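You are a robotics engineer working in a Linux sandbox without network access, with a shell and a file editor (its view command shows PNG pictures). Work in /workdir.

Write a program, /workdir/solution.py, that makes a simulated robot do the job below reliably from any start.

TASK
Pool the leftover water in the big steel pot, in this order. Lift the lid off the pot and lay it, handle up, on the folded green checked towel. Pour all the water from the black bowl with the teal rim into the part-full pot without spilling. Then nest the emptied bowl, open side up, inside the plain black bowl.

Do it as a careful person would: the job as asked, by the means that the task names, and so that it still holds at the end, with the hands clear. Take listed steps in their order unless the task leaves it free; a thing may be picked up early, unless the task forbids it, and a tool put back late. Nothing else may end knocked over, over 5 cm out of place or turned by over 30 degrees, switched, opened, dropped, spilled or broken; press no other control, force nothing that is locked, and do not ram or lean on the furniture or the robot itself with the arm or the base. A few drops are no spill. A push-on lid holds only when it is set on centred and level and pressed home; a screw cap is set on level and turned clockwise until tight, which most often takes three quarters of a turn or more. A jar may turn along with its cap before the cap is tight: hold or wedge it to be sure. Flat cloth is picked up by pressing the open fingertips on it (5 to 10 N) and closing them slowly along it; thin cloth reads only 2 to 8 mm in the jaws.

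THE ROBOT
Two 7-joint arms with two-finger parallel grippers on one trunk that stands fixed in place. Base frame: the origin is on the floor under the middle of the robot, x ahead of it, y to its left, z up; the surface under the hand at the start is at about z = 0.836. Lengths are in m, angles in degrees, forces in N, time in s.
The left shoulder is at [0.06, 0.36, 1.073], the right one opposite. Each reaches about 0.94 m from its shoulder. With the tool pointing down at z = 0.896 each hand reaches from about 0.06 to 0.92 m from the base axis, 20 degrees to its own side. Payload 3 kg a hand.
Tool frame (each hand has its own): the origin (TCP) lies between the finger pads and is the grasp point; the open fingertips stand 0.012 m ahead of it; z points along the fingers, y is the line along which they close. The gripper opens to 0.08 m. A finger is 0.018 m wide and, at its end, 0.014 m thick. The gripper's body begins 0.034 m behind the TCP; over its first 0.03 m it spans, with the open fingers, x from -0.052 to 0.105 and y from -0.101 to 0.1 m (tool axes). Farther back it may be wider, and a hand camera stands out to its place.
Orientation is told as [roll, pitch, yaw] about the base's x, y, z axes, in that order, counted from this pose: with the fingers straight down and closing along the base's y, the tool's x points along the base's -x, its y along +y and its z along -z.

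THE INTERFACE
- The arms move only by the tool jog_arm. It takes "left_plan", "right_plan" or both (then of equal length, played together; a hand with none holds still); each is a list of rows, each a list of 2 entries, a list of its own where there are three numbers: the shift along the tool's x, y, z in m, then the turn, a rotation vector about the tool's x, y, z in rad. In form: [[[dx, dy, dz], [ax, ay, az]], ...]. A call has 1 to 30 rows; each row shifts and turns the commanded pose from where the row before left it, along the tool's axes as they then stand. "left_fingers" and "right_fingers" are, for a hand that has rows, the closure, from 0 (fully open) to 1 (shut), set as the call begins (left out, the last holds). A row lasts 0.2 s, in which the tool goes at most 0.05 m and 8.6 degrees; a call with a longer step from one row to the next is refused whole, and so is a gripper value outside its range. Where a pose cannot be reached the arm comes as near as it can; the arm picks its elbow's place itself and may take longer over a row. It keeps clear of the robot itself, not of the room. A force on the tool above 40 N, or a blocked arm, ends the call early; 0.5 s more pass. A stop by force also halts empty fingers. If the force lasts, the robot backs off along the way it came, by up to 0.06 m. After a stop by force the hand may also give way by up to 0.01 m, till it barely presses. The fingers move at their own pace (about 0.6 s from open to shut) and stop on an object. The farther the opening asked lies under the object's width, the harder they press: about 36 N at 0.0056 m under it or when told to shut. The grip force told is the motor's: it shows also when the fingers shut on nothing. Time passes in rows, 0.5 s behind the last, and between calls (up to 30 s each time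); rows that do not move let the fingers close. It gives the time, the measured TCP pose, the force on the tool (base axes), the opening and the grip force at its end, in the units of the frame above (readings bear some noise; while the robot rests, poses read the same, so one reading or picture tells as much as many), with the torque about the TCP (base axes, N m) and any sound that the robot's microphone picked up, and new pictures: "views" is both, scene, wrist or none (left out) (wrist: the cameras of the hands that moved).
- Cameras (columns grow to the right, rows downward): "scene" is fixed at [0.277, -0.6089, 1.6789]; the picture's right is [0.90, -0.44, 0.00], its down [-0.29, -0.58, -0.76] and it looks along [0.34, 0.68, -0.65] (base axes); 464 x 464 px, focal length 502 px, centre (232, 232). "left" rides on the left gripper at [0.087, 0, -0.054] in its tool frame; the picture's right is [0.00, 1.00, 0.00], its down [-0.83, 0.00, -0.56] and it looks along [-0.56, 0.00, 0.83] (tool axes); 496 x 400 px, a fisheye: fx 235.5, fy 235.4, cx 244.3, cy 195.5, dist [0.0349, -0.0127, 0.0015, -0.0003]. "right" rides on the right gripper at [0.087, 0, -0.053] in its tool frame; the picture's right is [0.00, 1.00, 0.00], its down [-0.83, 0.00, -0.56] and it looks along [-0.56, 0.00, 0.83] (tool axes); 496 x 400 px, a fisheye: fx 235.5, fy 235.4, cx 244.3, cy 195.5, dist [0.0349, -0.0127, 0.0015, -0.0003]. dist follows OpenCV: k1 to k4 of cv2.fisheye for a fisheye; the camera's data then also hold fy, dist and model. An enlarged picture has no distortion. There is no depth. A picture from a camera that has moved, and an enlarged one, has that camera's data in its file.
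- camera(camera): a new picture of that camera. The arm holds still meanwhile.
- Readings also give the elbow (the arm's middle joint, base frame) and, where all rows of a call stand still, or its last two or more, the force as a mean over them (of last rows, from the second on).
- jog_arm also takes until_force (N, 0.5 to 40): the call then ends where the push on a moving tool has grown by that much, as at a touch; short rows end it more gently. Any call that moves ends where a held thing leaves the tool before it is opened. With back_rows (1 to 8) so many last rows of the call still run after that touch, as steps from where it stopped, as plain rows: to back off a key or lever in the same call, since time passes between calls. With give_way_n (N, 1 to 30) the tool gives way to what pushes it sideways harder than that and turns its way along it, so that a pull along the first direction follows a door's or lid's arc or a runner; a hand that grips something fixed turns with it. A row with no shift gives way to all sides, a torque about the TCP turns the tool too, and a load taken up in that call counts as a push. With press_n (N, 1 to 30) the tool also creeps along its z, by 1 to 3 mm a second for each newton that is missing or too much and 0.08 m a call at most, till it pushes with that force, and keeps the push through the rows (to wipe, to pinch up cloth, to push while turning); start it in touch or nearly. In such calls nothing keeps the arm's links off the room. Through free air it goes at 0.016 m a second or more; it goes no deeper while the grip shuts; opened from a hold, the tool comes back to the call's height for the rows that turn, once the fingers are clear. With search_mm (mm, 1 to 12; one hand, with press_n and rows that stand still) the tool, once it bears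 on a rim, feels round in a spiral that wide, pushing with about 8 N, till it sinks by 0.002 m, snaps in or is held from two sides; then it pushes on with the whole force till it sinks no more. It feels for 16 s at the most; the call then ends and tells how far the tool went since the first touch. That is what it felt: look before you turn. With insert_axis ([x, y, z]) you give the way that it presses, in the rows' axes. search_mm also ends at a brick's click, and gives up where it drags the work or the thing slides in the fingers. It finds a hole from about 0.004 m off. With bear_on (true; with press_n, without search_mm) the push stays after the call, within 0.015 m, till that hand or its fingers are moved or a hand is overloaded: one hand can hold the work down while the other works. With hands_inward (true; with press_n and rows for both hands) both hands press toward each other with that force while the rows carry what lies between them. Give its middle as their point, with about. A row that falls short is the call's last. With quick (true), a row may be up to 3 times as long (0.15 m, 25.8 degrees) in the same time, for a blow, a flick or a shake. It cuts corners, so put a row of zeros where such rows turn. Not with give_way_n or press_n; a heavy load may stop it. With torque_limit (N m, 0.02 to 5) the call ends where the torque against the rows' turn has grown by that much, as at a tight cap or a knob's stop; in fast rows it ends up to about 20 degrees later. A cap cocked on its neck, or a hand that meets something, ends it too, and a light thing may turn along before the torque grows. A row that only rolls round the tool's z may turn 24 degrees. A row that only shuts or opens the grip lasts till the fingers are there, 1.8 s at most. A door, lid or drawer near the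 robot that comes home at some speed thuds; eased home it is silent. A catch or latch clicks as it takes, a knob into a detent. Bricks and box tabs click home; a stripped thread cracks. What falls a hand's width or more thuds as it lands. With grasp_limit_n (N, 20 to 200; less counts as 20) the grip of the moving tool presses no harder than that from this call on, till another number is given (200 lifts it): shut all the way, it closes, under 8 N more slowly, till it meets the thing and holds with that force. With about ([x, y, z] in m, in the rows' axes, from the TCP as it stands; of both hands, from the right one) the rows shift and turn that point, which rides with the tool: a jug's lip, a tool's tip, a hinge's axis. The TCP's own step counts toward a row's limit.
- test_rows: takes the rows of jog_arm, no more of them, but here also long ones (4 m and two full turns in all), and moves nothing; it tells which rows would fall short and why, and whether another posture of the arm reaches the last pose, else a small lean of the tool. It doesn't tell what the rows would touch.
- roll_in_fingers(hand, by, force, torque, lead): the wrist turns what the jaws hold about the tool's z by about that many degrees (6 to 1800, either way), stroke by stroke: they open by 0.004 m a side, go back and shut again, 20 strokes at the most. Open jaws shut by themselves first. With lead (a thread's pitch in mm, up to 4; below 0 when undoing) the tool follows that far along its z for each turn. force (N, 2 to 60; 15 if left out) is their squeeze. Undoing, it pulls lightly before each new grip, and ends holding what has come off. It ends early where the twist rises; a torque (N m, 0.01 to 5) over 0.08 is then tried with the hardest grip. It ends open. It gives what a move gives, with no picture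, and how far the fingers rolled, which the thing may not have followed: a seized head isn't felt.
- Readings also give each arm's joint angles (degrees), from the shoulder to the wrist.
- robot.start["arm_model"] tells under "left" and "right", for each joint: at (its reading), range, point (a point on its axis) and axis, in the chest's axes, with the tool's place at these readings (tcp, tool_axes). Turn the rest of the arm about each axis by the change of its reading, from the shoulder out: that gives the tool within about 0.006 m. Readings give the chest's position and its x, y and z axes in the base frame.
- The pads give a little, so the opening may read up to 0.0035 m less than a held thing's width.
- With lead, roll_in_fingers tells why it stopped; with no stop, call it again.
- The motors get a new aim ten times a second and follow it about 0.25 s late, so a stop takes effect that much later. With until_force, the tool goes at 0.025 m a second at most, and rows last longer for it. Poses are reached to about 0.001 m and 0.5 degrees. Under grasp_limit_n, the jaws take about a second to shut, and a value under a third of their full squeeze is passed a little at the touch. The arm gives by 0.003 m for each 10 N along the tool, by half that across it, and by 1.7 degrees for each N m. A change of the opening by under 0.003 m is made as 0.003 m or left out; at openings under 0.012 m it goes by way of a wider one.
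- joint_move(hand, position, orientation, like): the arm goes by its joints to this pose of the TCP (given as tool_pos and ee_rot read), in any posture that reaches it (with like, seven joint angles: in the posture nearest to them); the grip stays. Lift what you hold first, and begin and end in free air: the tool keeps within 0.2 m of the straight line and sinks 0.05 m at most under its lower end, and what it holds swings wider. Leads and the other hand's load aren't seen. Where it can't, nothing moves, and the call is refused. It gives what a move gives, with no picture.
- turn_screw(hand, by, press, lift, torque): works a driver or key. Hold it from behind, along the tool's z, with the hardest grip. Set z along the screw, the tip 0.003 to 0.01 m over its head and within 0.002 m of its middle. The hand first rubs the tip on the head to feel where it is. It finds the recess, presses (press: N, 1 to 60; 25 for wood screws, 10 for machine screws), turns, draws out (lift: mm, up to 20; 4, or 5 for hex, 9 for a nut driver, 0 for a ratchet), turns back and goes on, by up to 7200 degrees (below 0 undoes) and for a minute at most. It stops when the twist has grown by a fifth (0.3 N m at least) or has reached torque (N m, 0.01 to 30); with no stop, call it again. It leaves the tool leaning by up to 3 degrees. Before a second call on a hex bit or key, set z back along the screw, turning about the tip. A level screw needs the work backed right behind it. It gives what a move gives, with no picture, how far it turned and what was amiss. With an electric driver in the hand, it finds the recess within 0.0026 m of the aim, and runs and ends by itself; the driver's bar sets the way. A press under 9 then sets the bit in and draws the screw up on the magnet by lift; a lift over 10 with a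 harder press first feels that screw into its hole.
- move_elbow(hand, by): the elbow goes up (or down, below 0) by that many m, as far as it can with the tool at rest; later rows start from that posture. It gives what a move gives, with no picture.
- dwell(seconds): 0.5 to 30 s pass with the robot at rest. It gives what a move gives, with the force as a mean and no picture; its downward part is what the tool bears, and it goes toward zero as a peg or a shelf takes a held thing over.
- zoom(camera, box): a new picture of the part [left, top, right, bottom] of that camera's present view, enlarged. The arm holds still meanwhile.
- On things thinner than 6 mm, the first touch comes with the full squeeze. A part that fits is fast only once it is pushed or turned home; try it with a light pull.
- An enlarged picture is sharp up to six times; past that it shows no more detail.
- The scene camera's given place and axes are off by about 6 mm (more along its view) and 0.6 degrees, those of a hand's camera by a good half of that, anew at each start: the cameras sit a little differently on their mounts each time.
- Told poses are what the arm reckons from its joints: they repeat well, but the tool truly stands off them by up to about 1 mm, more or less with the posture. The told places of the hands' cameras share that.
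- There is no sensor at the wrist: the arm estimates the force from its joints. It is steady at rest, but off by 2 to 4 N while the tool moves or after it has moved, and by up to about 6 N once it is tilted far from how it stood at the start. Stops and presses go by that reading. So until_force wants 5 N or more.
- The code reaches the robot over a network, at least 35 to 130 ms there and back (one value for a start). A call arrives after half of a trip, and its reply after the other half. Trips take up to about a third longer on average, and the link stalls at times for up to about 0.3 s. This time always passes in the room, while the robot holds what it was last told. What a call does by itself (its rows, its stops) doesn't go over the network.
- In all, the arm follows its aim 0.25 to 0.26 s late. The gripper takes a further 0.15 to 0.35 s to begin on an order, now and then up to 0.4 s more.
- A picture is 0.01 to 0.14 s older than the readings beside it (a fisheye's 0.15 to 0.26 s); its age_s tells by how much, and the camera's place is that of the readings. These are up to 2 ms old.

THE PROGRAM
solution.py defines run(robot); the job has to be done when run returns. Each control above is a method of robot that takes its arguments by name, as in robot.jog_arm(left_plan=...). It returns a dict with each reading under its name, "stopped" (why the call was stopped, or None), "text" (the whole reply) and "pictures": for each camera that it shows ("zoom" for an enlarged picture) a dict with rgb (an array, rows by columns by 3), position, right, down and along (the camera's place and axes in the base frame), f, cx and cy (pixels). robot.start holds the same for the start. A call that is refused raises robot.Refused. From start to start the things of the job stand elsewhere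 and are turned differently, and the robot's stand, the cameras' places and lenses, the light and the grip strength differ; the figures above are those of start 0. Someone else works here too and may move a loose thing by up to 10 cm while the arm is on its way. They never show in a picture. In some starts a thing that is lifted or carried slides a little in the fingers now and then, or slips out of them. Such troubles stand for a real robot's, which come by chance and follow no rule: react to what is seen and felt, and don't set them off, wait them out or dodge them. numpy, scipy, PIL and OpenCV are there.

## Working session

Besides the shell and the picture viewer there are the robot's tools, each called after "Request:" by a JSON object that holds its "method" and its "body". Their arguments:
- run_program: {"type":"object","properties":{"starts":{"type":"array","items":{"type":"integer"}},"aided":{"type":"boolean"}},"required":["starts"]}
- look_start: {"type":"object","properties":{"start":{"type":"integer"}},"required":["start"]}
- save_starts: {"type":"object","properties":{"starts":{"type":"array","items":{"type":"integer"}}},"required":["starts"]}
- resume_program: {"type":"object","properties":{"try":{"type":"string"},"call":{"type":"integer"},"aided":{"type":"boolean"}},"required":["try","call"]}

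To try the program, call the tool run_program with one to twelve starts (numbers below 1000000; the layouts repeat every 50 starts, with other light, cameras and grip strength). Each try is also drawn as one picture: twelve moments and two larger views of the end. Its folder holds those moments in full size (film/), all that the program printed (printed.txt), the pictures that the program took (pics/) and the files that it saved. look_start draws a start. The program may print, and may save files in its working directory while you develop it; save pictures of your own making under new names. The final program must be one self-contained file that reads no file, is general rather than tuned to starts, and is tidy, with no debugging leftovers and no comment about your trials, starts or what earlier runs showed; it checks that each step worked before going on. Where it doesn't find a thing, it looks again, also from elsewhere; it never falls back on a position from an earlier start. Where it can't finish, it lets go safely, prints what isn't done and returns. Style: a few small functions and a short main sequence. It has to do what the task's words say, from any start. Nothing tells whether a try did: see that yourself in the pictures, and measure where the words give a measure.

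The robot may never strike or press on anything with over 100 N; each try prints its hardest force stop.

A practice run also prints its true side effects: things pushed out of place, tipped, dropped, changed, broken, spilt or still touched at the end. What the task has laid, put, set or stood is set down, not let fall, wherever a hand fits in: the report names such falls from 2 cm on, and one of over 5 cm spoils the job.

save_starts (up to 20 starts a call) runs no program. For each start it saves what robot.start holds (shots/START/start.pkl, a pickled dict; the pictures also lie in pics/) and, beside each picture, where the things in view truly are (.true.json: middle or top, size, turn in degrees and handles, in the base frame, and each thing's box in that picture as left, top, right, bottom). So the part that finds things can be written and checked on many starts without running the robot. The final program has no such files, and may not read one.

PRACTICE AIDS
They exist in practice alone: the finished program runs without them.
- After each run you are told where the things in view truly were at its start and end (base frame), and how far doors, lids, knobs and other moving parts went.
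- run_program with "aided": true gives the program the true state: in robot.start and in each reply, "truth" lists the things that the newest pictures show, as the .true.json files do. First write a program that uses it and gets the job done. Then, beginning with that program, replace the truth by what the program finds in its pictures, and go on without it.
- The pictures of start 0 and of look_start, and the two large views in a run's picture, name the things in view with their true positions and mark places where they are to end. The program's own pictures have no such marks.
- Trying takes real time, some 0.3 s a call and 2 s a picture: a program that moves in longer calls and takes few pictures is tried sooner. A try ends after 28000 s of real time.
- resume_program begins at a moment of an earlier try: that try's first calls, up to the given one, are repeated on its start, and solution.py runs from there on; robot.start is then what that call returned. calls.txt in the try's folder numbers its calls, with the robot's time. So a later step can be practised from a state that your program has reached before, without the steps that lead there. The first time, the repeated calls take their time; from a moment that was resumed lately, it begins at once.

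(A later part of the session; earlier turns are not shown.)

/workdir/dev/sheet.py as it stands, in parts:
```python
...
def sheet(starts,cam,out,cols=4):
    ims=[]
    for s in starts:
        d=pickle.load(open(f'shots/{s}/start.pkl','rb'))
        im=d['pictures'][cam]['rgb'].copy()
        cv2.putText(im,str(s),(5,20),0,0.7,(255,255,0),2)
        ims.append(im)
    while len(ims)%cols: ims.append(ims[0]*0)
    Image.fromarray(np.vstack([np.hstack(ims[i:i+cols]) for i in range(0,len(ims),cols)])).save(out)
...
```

View /workdir/dev/s0.png

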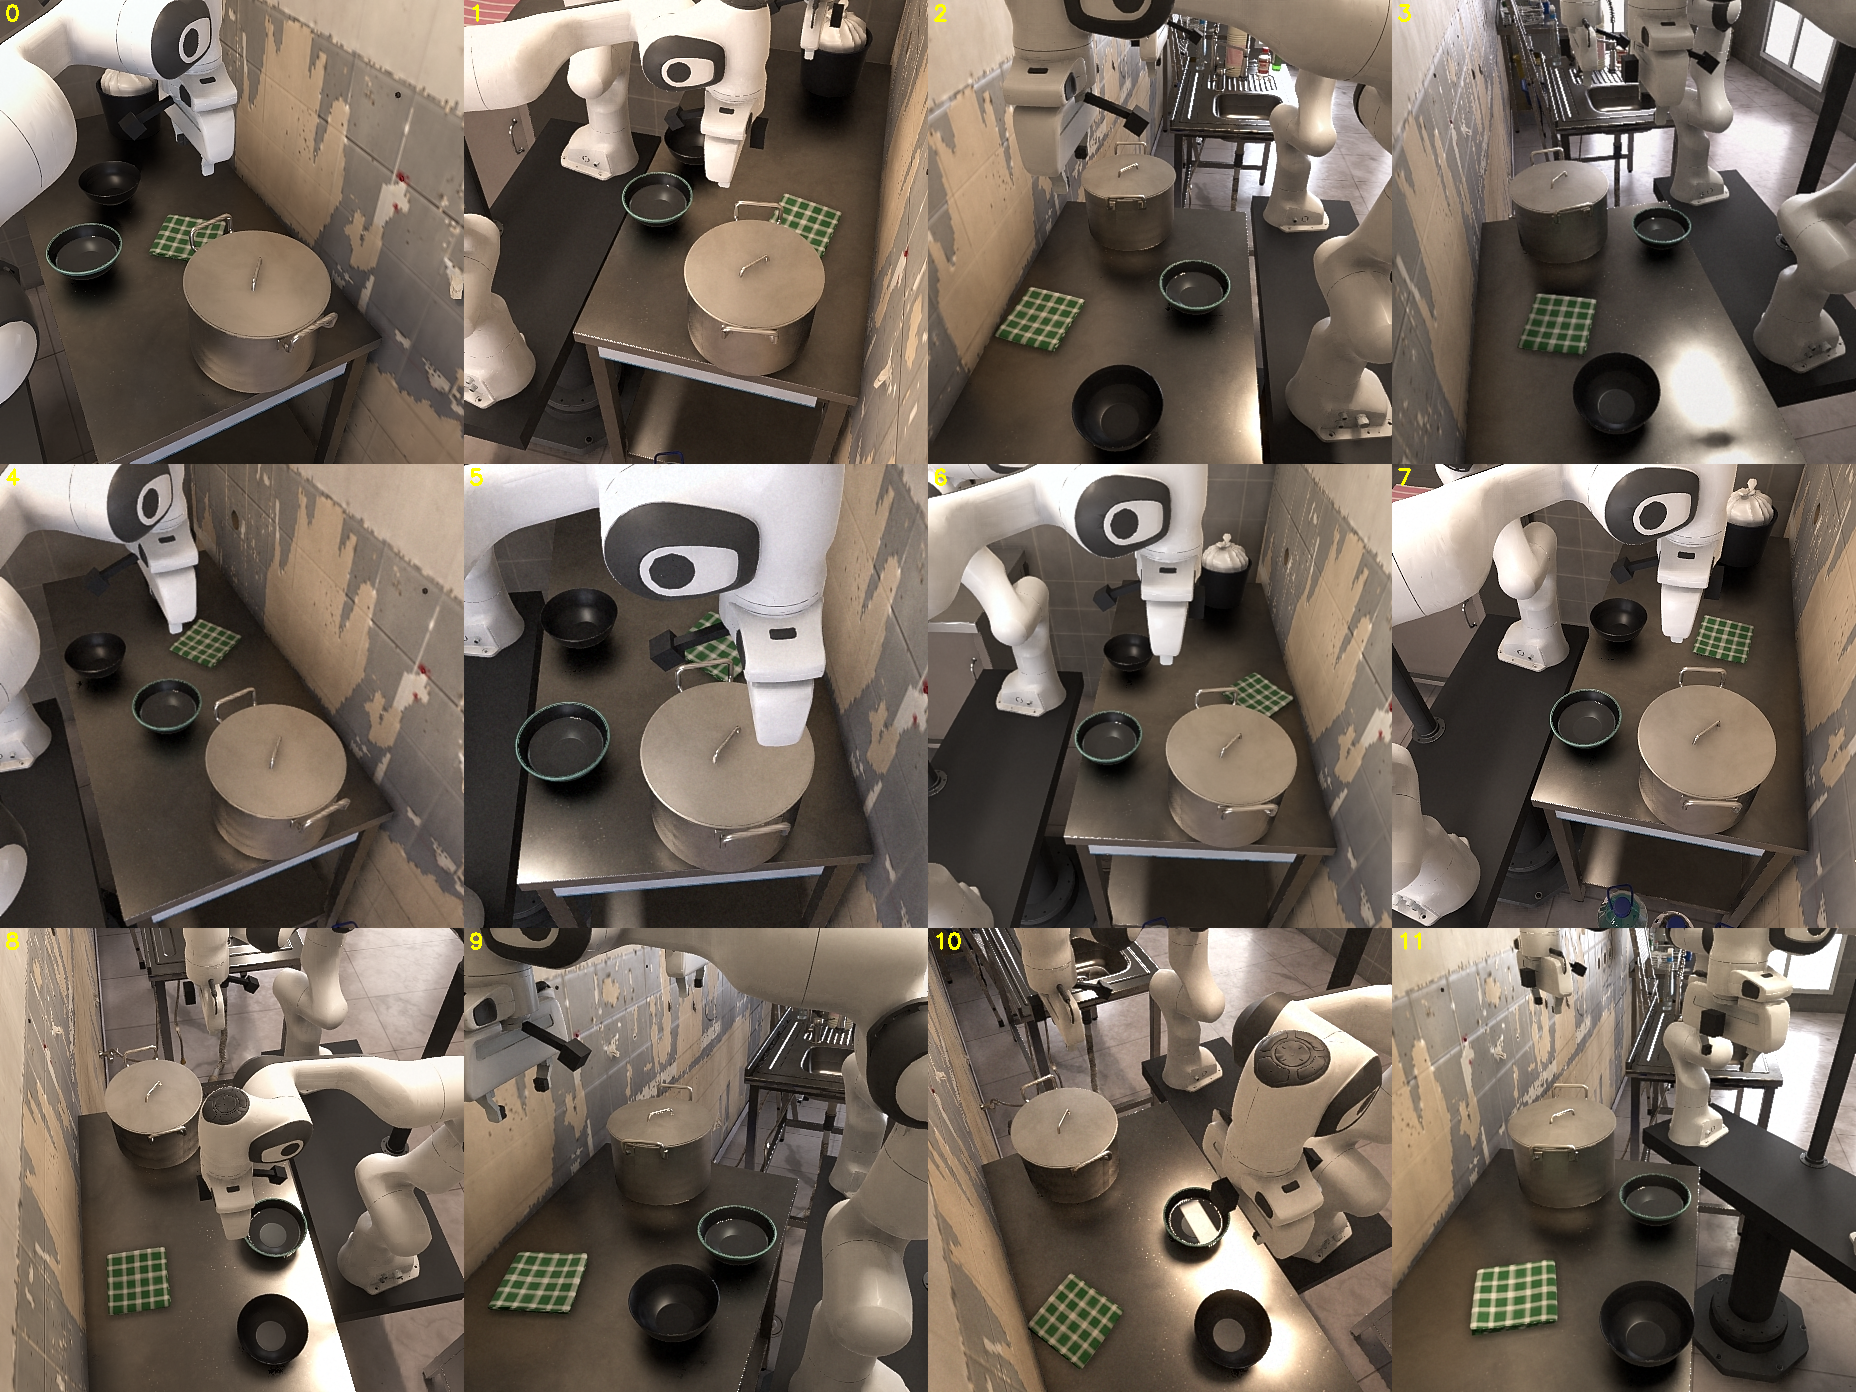

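View /workdir/dev/l0.png

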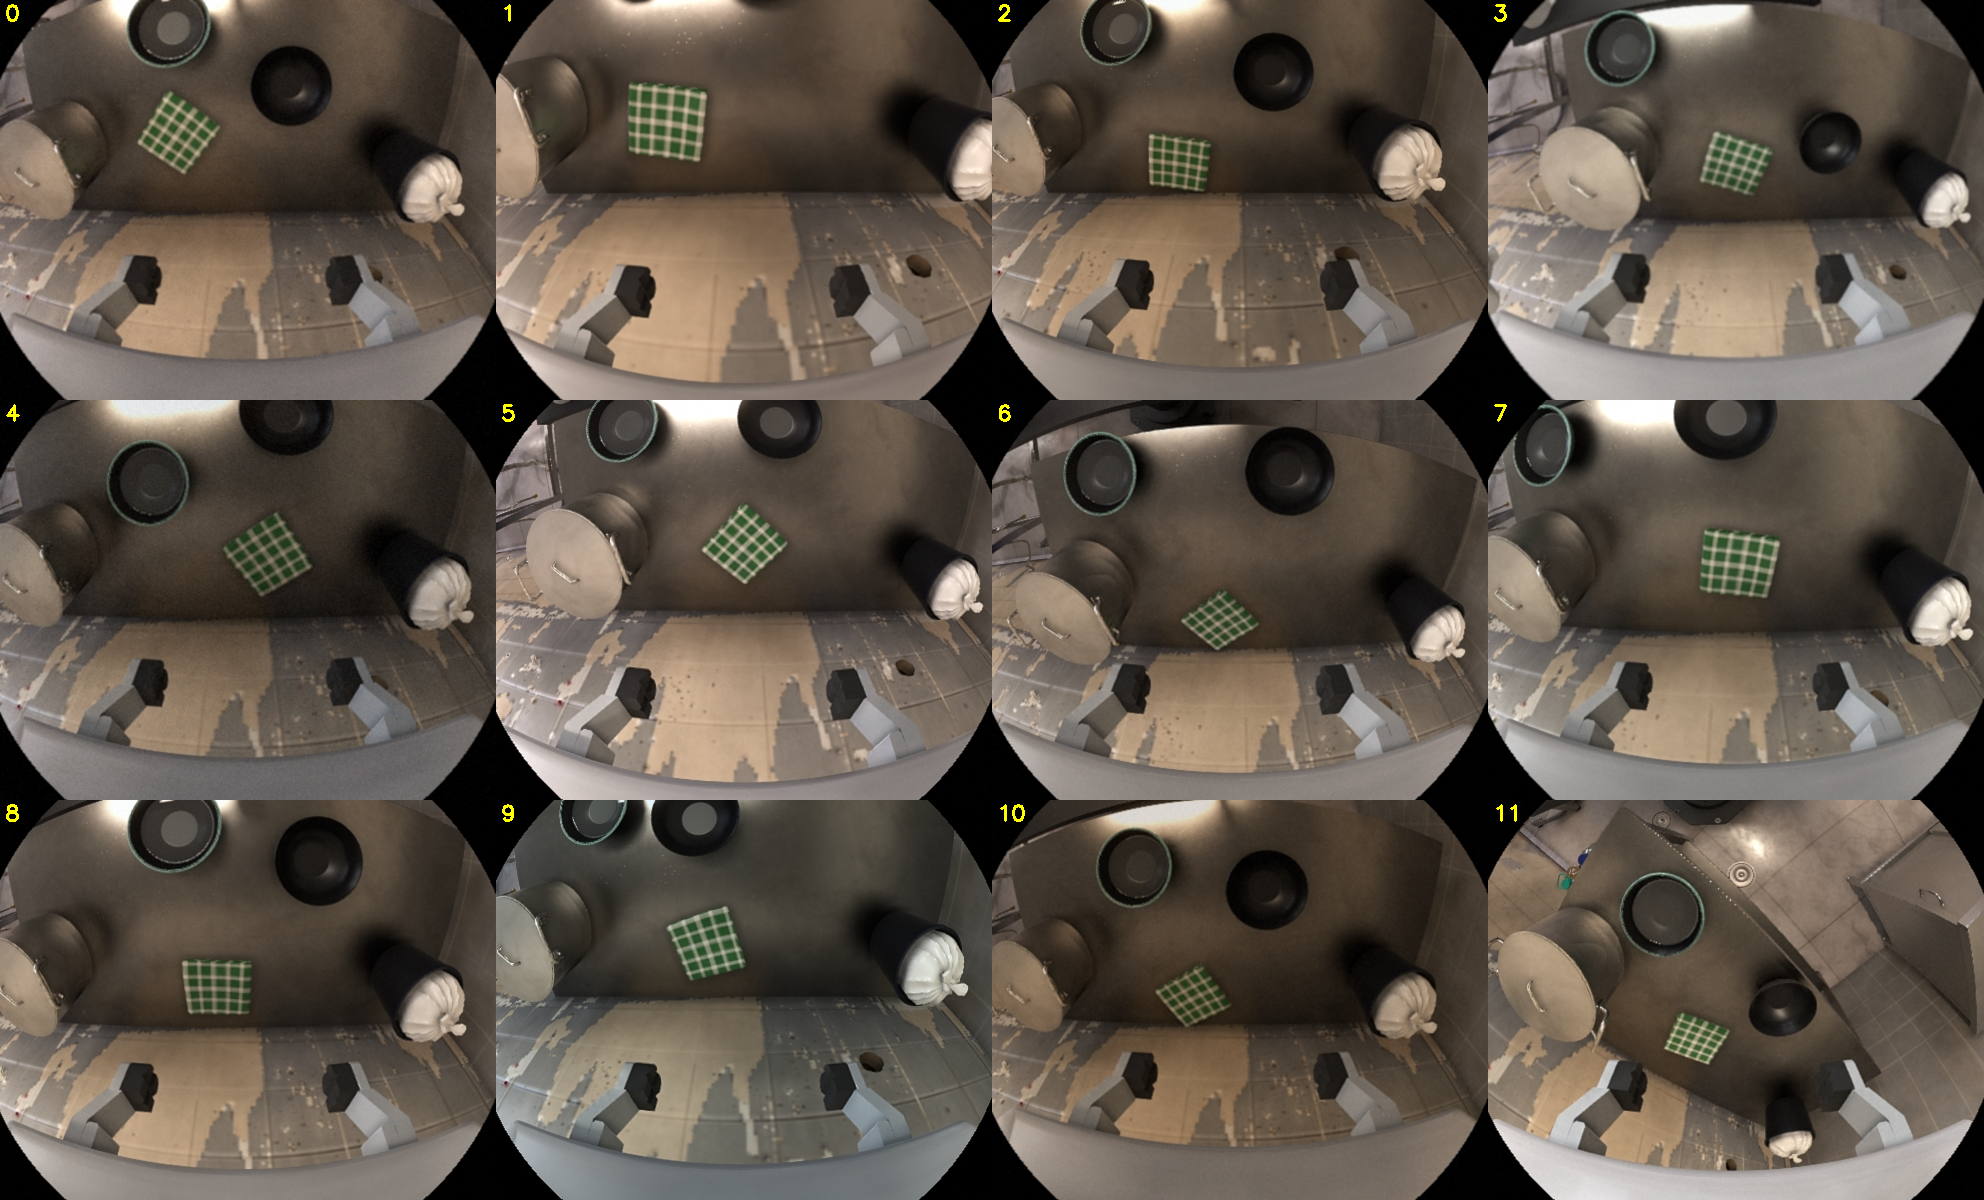

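View /workdir/dev/r0.png

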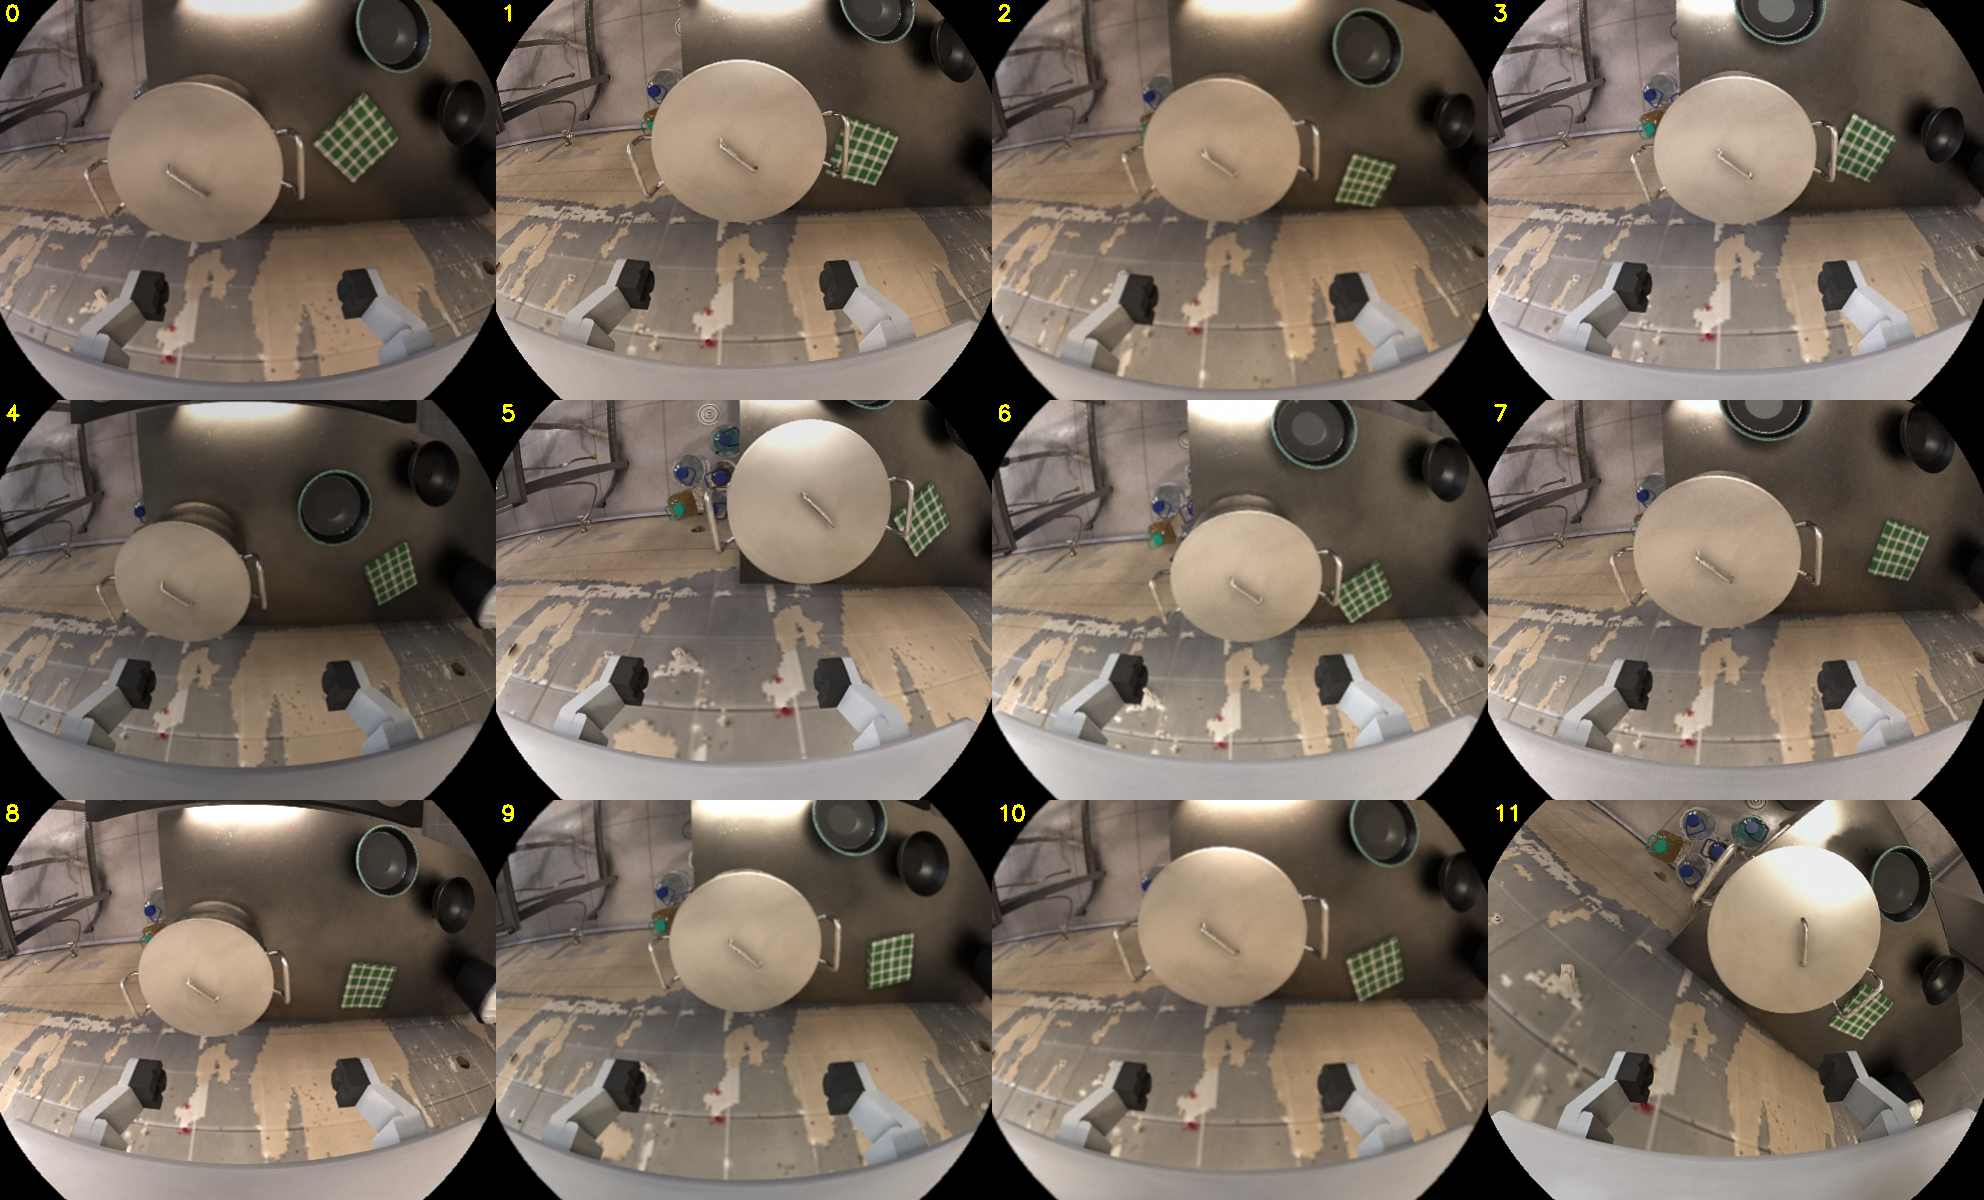

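View /workdir/dev/s2.png

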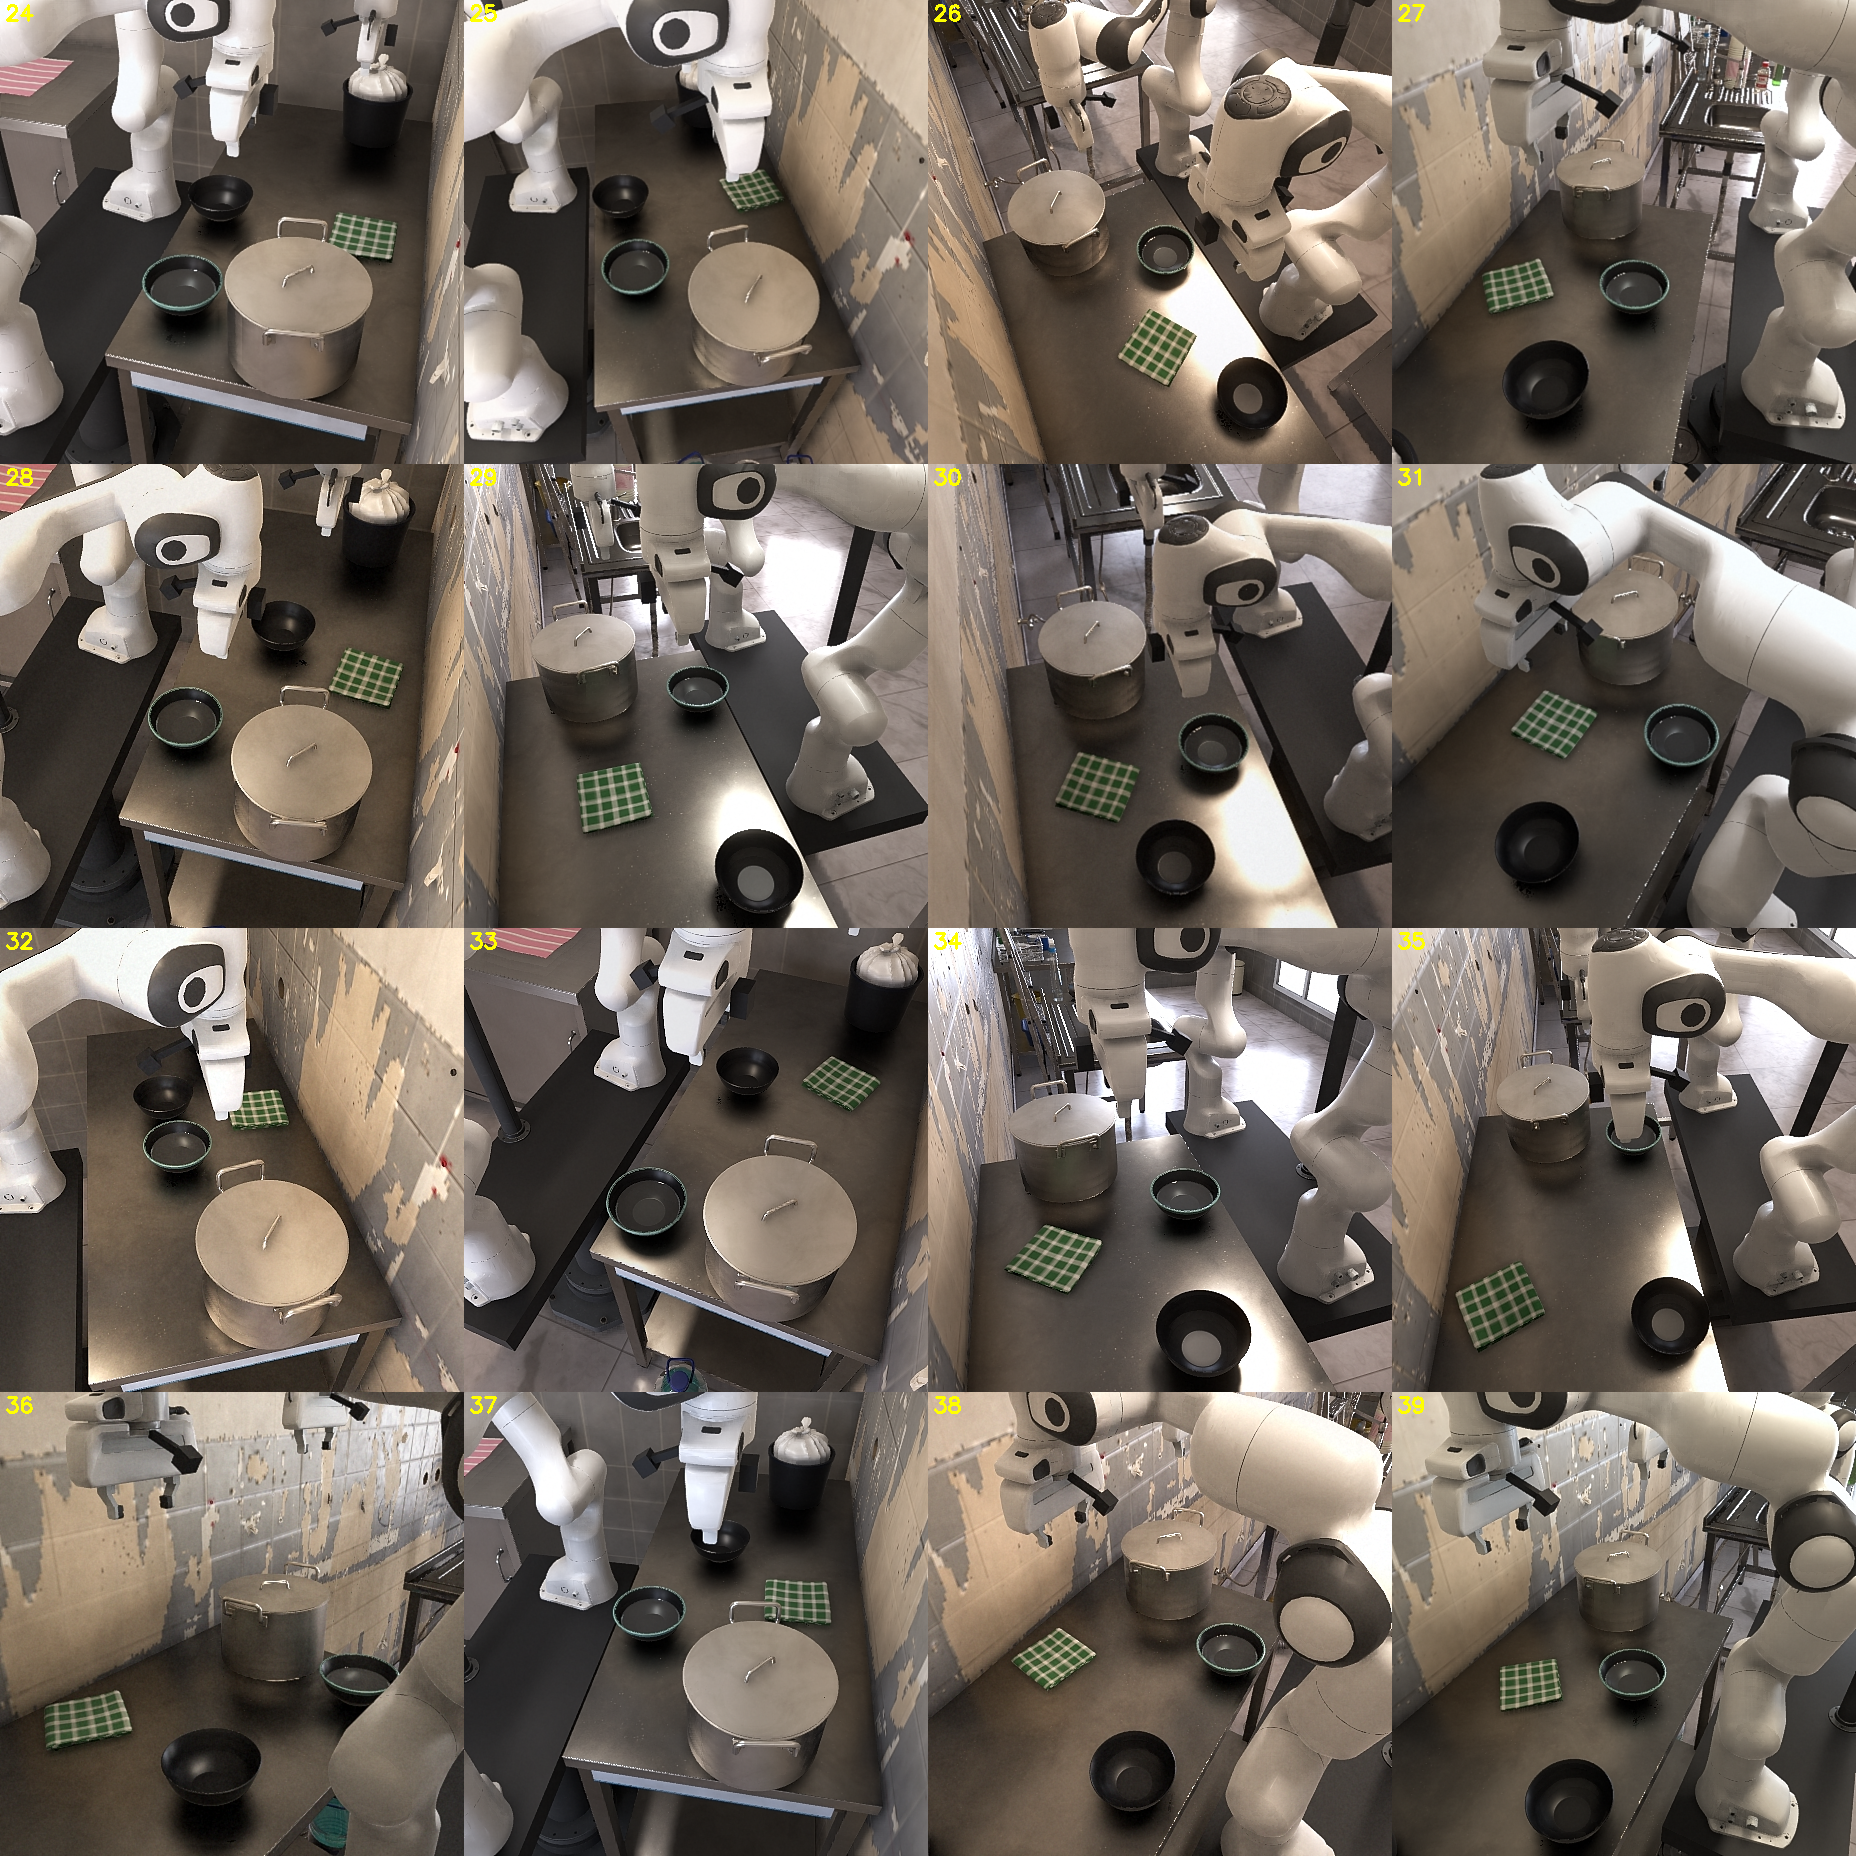

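```bash
cd /workdir; cat shots/6/pics/000_left.true.json; echo; cat > dev/common.py <<'E'
import json,pickle,numpy as np
def load(s): return pickle.load(open(f'/workdir/shots/{s}/start.pkl','rb'))
def truth(s):
    L=[]
    for c in ('scene','left','right'):
        L+=json.load(open(f'/workdir/shots/{s}/pics/000_{c}.true.json'))['things']
    T={}
    for t in L:
        if t['name']=='black bowl': T['black']=np.array(t['top'])
    for t in L:
        n=t['name']
        if n=='pot lid': T['lid']=np.array(t['centre']);T['lid_yaw']=t['yaw']
        if n=='stock pot': T['pot']=np.array(t['centre']);T['pot_yaw']=t['yaw']
        if n=='folded tea towel': T['towel']=np.array(t['centre']);T['towel_yaw']=t['yaw']
        if n=='plastic bowl' and np.linalg.norm(np.array(t['centre'][:2])-T['black'][:2])>0.02: T['teal']=np.array(t['centre'])
    return T
E
cd dev; python3 - <<'E'
from common import *
for s in range(40):
    T=truth(s)
    a=np.radians(T['pot_yaw']+82); R=np.array([[np.cos(a),np.sin(a)],[-np.sin(a),np.cos(a)]])
    f=lambda k:(R@(T[k][:2]-T['pot'][:2])).round(3)
    d=lambda a,b:round(float(np.linalg.norm(T[a][:2]-T[b][:2])),3)
    print(s,T['pot'][:2],'towel',f('towel'),'teal',f('teal'),'black',f('black'),'| teal-pot',d('teal','pot'),'teal-black',d('teal','black'),'tow-pot',d('towel','pot'),'tow-teal',d('towel','teal'),'tow-black',d('towel','black'))
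E
```

```text
{"time_s": 0.0, "things": [{"name": "pot lid", "centre": [0.612, -0.068, 1.026], "size": [0.264, 0.26, 0.034], "yaw": -130.0, "tilt": 0, "foot_top_z": [1.009, 1.043], "handles": [[0.612, -0.068, 1.039]], "box": [24, 170, 119, 269]}, {"name": "folded tea towel", "centre": [0.741, 0.286, 0.844], "size": [0.158, 0.164, 0.017], "yaw": 40.0, "tilt": 0, "foot_top_z": [0.835, 0.853], "box": [189, 189, 267, 251]}, {"name": "plastic bowl", "centre": [0.329, 0.062, 0.869], "size": [0.166, 0.166, 0.065], "yaw": -79.0, "tilt": 0, "foot_top_z": [0.836, 0.901], "box": [61, 21, 154, 123]}, {"name": "stock pot", "centre": [0.612, -0.068, 0.942], "size": [0.326, 0.256, 0.211], "yaw": -82.0, "tilt": 0, "foot_top_z": [0.836, 1.047], "handles": [[0.59, 0.086, 1.04], [0.634, -0.223, 1.04]], "box": [17, 135, 145, 270]}, {"name": "black bowl", "top": [0.346, 0.428, 0.84], "size": [0.062, 0.062], "yaw": 49.0}, {"name": "plastic bowl", "centre": [0.346, 0.428, 0.869], "size": [0.166, 0.166, 0.065], "yaw": 49.0, "tilt": 0, "foot_top_z": [0.836, 0.901], "box": [252, 24, 350, 119]}]}
0 [ 0.612 -0.068] towel [0.001 0.337] teal [-0.249  0.353] black [-0.119  0.594] | teal-pot 0.432 teal-black 0.274 tow-pot 0.337 tow-teal 0.251 tow-black 0.284
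1 [ 0.562 -0.168] towel [0.068 0.309] teal [-0.28  0.26] black [-0.248  0.497] | teal-pot 0.382 teal-black 0.239 tow-pot 0.316 tow-teal 0.351 tow-black 0.368
2 [ 0.562 -0.118] towel [0.146 0.4  ] teal [-0.211  0.3  ] black [-0.091  0.63 ] | teal-pot 0.367 teal-black 0.351 tow-pot 0.426 tow-teal 0.371 tow-black 0.33
3 [ 0.562 -0.068] towel [0.048 0.335] teal [-0.272  0.083] black [-0.043  0.567] | teal-pot 0.284 teal-black 0.535 tow-pot 0.338 tow-teal 0.407 tow-black 0.249
4 [ 0.562 -0.118] towel [0.055 0.561] teal [-0.132  0.319] black [-0.257  0.578] | teal-pot 0.345 teal-black 0.288 tow-pot 0.564 tow-teal 0.306 tow-black 0.312
5 [ 0.562 -0.218] towel [0.033 0.38 ] teal [-0.281  0.121] black [-0.265  0.446] | teal-pot 0.306 teal-black 0.325 tow-pot 0.381 tow-teal 0.407 tow-black 0.305
6 [ 0.612 -0.068] towel [0.129 0.354] teal [-0.283  0.13 ] black [-0.266  0.496] | teal-pot 0.311 teal-black 0.366 tow-pot 0.377 tow-teal 0.469 tow-black 0.42
7 [ 0.562 -0.068] towel [0.036 0.478] teal [-0.275  0.085] black [-0.272  0.452] | teal-pot 0.288 teal-black 0.367 tow-pot 0.479 tow-teal 0.501 tow-black 0.309
8 [ 0.562 -0.118] towel [0.109 0.457] teal [-0.257  0.4  ] black [-0.193  0.656] | teal-pot 0.475 teal-black 0.264 tow-pot 0.47 tow-teal 0.37 tow-black 0.362
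9 [ 0.562 -0.068] towel [0.089 0.433] teal [-0.265  0.214] black [-0.205  0.429] | teal-pot 0.341 teal-black 0.223 tow-pot 0.442 tow-teal 0.416 tow-black 0.294
10 [ 0.562 -0.068] towel [0.141 0.414] teal [-0.218  0.323] black [-0.158  0.595] | teal-pot 0.39 teal-black 0.279 tow-pot 0.437 tow-teal 0.37 tow-black 0.35
11 [ 0.597 -0.269] towel [-0.003  0.4  ] teal [-0.249  0.11 ] black [-0.272  0.453] | teal-pot 0.272 teal-black 0.344 tow-pot 0.4 tow-teal 0.38 tow-black 0.275
12 [ 0.612 -0.168] towel [0.136 0.46 ] teal [-0.265  0.236] black [-0.244  0.48 ] | teal-pot 0.355 teal-black 0.245 tow-pot 0.48 tow-teal 0.459 tow-black 0.381
13 [ 0.612 -0.168] towel [0.103 0.525] teal [-0.292  0.153] black [-0.287  0.553] | teal-pot 0.33 teal-black 0.4 tow-pot 0.535 tow-teal 0.543 tow-black 0.391
14 [ 0.562 -0.168] towel [0.096 0.559] teal [-0.275  0.288] black [-0.205  0.531] | teal-pot 0.398 teal-black 0.253 tow-pot 0.567 tow-teal 0.459 tow-black 0.302
15 [ 0.562 -0.118] towel [-0.019  0.563] teal [-0.157  0.313] black [-0.247  0.618] | teal-pot 0.35 teal-black 0.318 tow-pot 0.563 tow-teal 0.286 tow-black 0.235
16 [ 0.562 -0.068] towel [0.138 0.445] teal [-0.197  0.326] black [-0.217  0.664] | teal-pot 0.381 teal-black 0.339 tow-pot 0.466 tow-teal 0.356 tow-black 0.417
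17 [ 0.612 -0.118] towel [0.003 0.43 ] teal [-0.255  0.053] black [-0.282  0.585] | teal-pot 0.26 teal-black 0.533 tow-pot 0.43 tow-teal 0.457 tow-black 0.324
18 [ 0.562 -0.068] towel [0.112 0.417] teal [-0.271  0.149] black [-0.15   0.386] | teal-pot 0.309 teal-black 0.266 tow-pot 0.432 tow-teal 0.467 tow-black 0.264
19 [ 0.562 -0.168] towel [0.037 0.305] teal [-0.263  0.302] black [-0.118  0.57 ] | teal-pot 0.4 teal-black 0.305 tow-pot 0.307 tow-teal 0.3 tow-black 0.307
20 [ 0.562 -0.168] towel [0.102 0.556] teal [-0.221  0.364] black [-0.205  0.636] | teal-pot 0.426 teal-black 0.272 tow-pot 0.565 tow-teal 0.376 tow-black 0.317
21 [ 0.562 -0.118] towel [0.126 0.525] teal [-0.242  0.198] black [-0.187  0.585] | teal-pot 0.313 teal-black 0.391 tow-pot 0.54 tow-teal 0.492 tow-black 0.319
22 [ 0.562 -0.218] towel [-0.037  0.402] teal [-0.275  0.286] black [-0.238  0.503] | teal-pot 0.397 teal-black 0.22 tow-pot 0.404 tow-teal 0.265 tow-black 0.225
23 [ 0.562 -0.118] towel [0.009 0.566] teal [-0.262  0.242] black [-0.27   0.663] | teal-pot 0.357 teal-black 0.421 tow-pot 0.566 tow-teal 0.422 tow-black 0.295
24 [ 0.562 -0.168] towel [0.096 0.402] teal [-0.252  0.066] black [-0.271  0.408] | teal-pot 0.26 teal-black 0.343 tow-pot 0.413 tow-teal 0.484 tow-black 0.367
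25 [ 0.562 -0.318] towel [0.137 0.489] teal [-0.242  0.198] black [-0.269  0.472] | teal-pot 0.313 teal-black 0.275 tow-pot 0.508 tow-teal 0.478 tow-black 0.406
26 [ 0.562 -0.118] towel [-0.101  0.433] teal [-0.242  0.198] black [-0.241  0.649] | teal-pot 0.313 teal-black 0.451 tow-pot 0.445 tow-teal 0.274 tow-black 0.257
27 [ 0.612 -0.068] towel [0.115 0.374] teal [-0.194  0.34 ] black [-0.094  0.635] | teal-pot 0.391 teal-black 0.311 tow-pot 0.391 tow-teal 0.311 tow-black 0.334
28 [ 0.612 -0.118] towel [0.108 0.407] teal [-0.28   0.134] black [-0.126  0.491] | teal-pot 0.31 teal-black 0.389 tow-pot 0.421 tow-teal 0.474 tow-black 0.249
29 [ 0.562 -0.068] towel [-0.003  0.381] teal [-0.277  0.124] black [-0.24   0.662] | teal-pot 0.303 teal-black 0.539 tow-pot 0.381 tow-teal 0.376 tow-black 0.368
30 [ 0.612 -0.118] towel [0.058 0.327] teal [-0.232  0.306] black [-0.069  0.566] | teal-pot 0.384 teal-black 0.307 tow-pot 0.332 tow-teal 0.291 tow-black 0.271
31 [ 0.562 -0.118] towel [0.028 0.308] teal [-0.273  0.22 ] black [-0.138  0.589] | teal-pot 0.351 teal-black 0.393 tow-pot 0.309 tow-teal 0.314 tow-black 0.326
32 [ 0.562 -0.118] towel [0.12  0.556] teal [-0.123  0.4  ] black [-0.135  0.61 ] | teal-pot 0.418 teal-black 0.21 tow-pot 0.569 tow-teal 0.289 tow-black 0.261
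33 [ 0.612 -0.168] towel [0.03  0.587] teal [-0.275  0.008] black [-0.211  0.488] | teal-pot 0.275 teal-black 0.484 tow-pot 0.588 tow-teal 0.654 tow-black 0.261
34 [ 0.562 -0.068] towel [0.07  0.306] teal [-0.255  0.228] black [-0.163  0.604] | teal-pot 0.342 teal-black 0.387 tow-pot 0.314 tow-teal 0.334 tow-black 0.378
35 [ 0.612 -0.118] towel [0.114 0.556] teal [-0.257  0.081] black [-0.26   0.647] | teal-pot 0.269 teal-black 0.566 tow-pot 0.568 tow-teal 0.603 tow-black 0.385
36 [ 0.562 -0.068] towel [0.125 0.474] teal [-0.256  0.035] black [-0.204  0.452] | teal-pot 0.258 teal-black 0.42 tow-pot 0.49 tow-teal 0.581 tow-black 0.33
37 [ 0.562 -0.118] towel [0.078 0.406] teal [-0.267  0.252] black [-0.145  0.578] | teal-pot 0.367 teal-black 0.348 tow-pot 0.413 tow-teal 0.378 tow-black 0.282
38 [ 0.562 -0.168] towel [0.12  0.393] teal [-0.278  0.18 ] black [-0.249  0.581] | teal-pot 0.331 teal-black 0.402 tow-pot 0.411 tow-teal 0.451 tow-black 0.414
39 [ 0.562 -0.068] towel [0.045 0.416] teal [-0.201  0.306] black [-0.248  0.667] | teal-pot 0.366 teal-black 0.364 tow-pot 0.418 tow-teal 0.269 tow-black 0.386
```

```bash
cd /workdir/dev; cat >> common.py <<'E'
import cv2
from PIL import Image
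def project(p,P):
    d=np.asarray(P,float)-p['position']
    x,y,z=d@np.asarray(p['right']),d@np.asarray(p['down']),d@np.asarray(p['along'])
    if p.get('model')=='fisheye':
        r=np.hypot(x,y)+1e-12; t=np.arctan2(r,z); k=p['dist']
        td=t*(1+k[0]*t**2+k[1]*t**4+k[2]*t**6+k[3]*t**8)
        return np.stack([p['cx']+p['f']*td*x/r,p['cy']+p['fy']*td*y/r],-1)
    return np.stack([p['cx']+p['f']*x/z,p['cy']+p['f']*y/z],-1)
def topview(p,z,x0,x1,y0,y1,res=0.002):
    xs=np.arange(x1,x0,-res); ys=np.arange(y1,y0,-res)
    X,Y=np.meshgrid(xs,ys,indexing='ij')
    uv=project(p,np.stack([X,Y,X*0+z],-1)).astype(np.float32)
    return cv2.remap(p['rgb'],uv[...,0],uv[...,1],cv2.INTER_LINEAR)
E
python3 - <<'E'
from common import *
ims=[]
for s,c in ((2,'left'),(2,'right'),(6,'left'),(10,'left')):
    d=load(s);T=truth(s);px,py=T['pot'][:2]
    im=topview(d['pictures'][c],0.836,px-0.45,px+0.4,py-0.3,py+1.1,0.002)
    for dx in np.arange(-0.4,0.4,0.1):
        r=int(round((0.4-dx)/0.002)); cv2.line(im,(0,r),(30,r),(255,255,0));cv2.putText(im,f'{dx:.1f}',(30,r),0,0.4,(255,255,0))
    for dy in np.arange(-0.2,1.1,0.1):
        r=int(round((1.1-dy)/0.002)); cv2.line(im,(r,0),(r,20),(255,255,0));cv2.putText(im,f'{dy:.1f}',(r,30),0,0.4,(255,255,0))
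    ims.append(im[:424,:699])
Image.fromarray(np.vstack([np.hstack(ims[:2]),np.hstack(ims[2:])])).save('t.png')
E
```

```text
(no output)
```

View /workdir/dev/t.png

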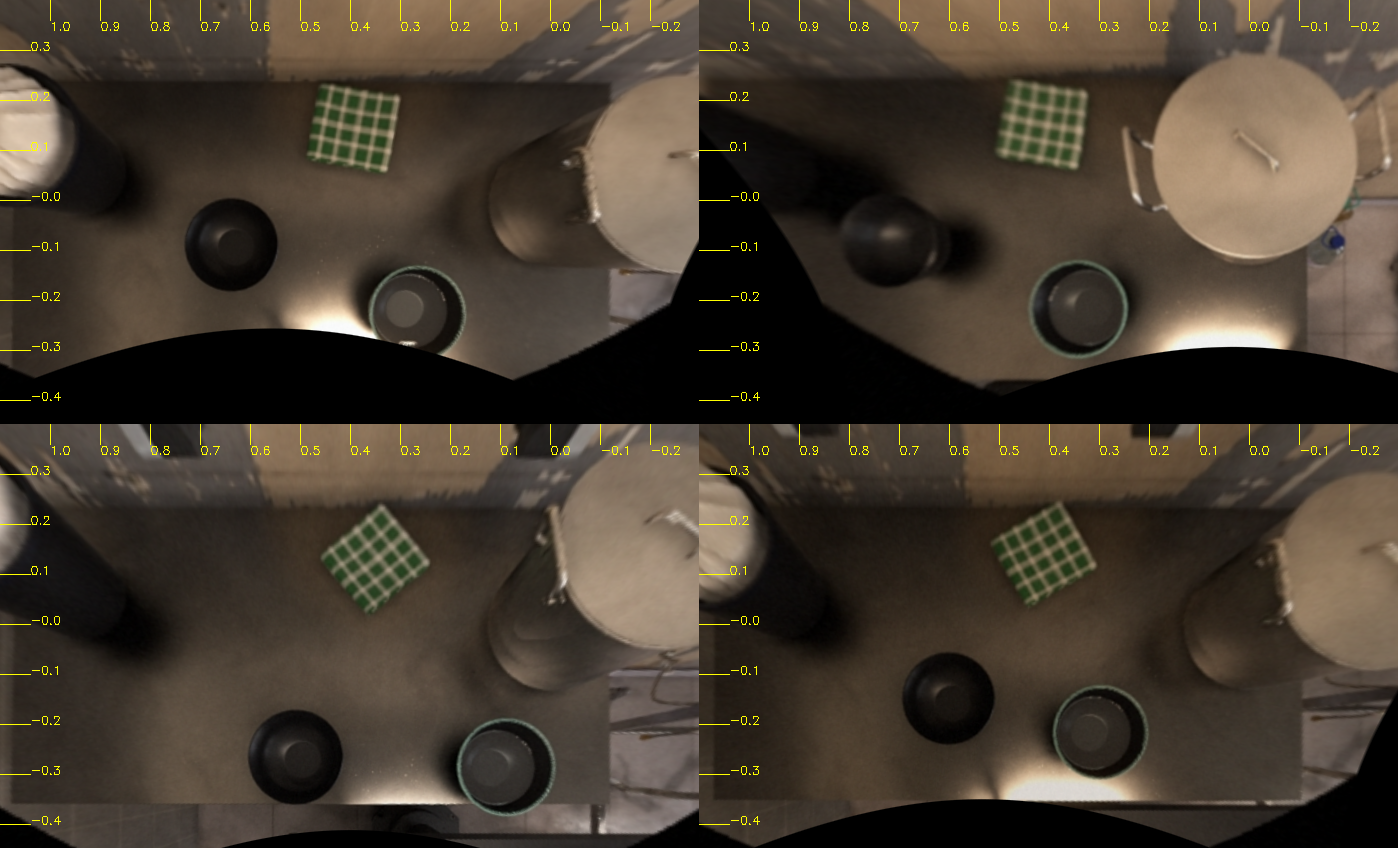

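```bash
cd /workdir/dev; python3 - <<'E'
from common import *
for s in (0,2,3,5,6,10,13,26):
    d=load(s);T=truth(s);px,py=T['pot'][:2]
    out=[]
    for dx in np.arange(0.2,0.36,0.004):
        Y,Z=np.meshgrid(np.arange(py+0.2,py+0.42,0.003),np.arange(0.87,1.02,0.003))
        P=np.stack([Y*0+px+dx,Y,Z],-1)
        ims=[]
        for c in ('left','right'):
            p=d['pictures'][c];uv=project(p,P).astype(np.float32)
            g=cv2.remap(p['rgb'],uv[...,0],uv[...,1],cv2.INTER_LINEAR).astype(float)
            g=g[...,0]-g[...,2]
            g=g-cv2.GaussianBlur(g,(0,0),8)
            ims.append(g/g.std())
        out.append(((ims[0]*ims[1]).mean(),dx))
    print(s,np.round(max(out),3))
E
```

```text
0 [0.698 0.224]
2 [0.876 0.228]
3 [0.891 0.216]
5 [0.896 0.228]
6 [0.488 0.212]
10 [0.347 0.216]
13 [0.188 0.216]
26 [0.403 0.216]
```

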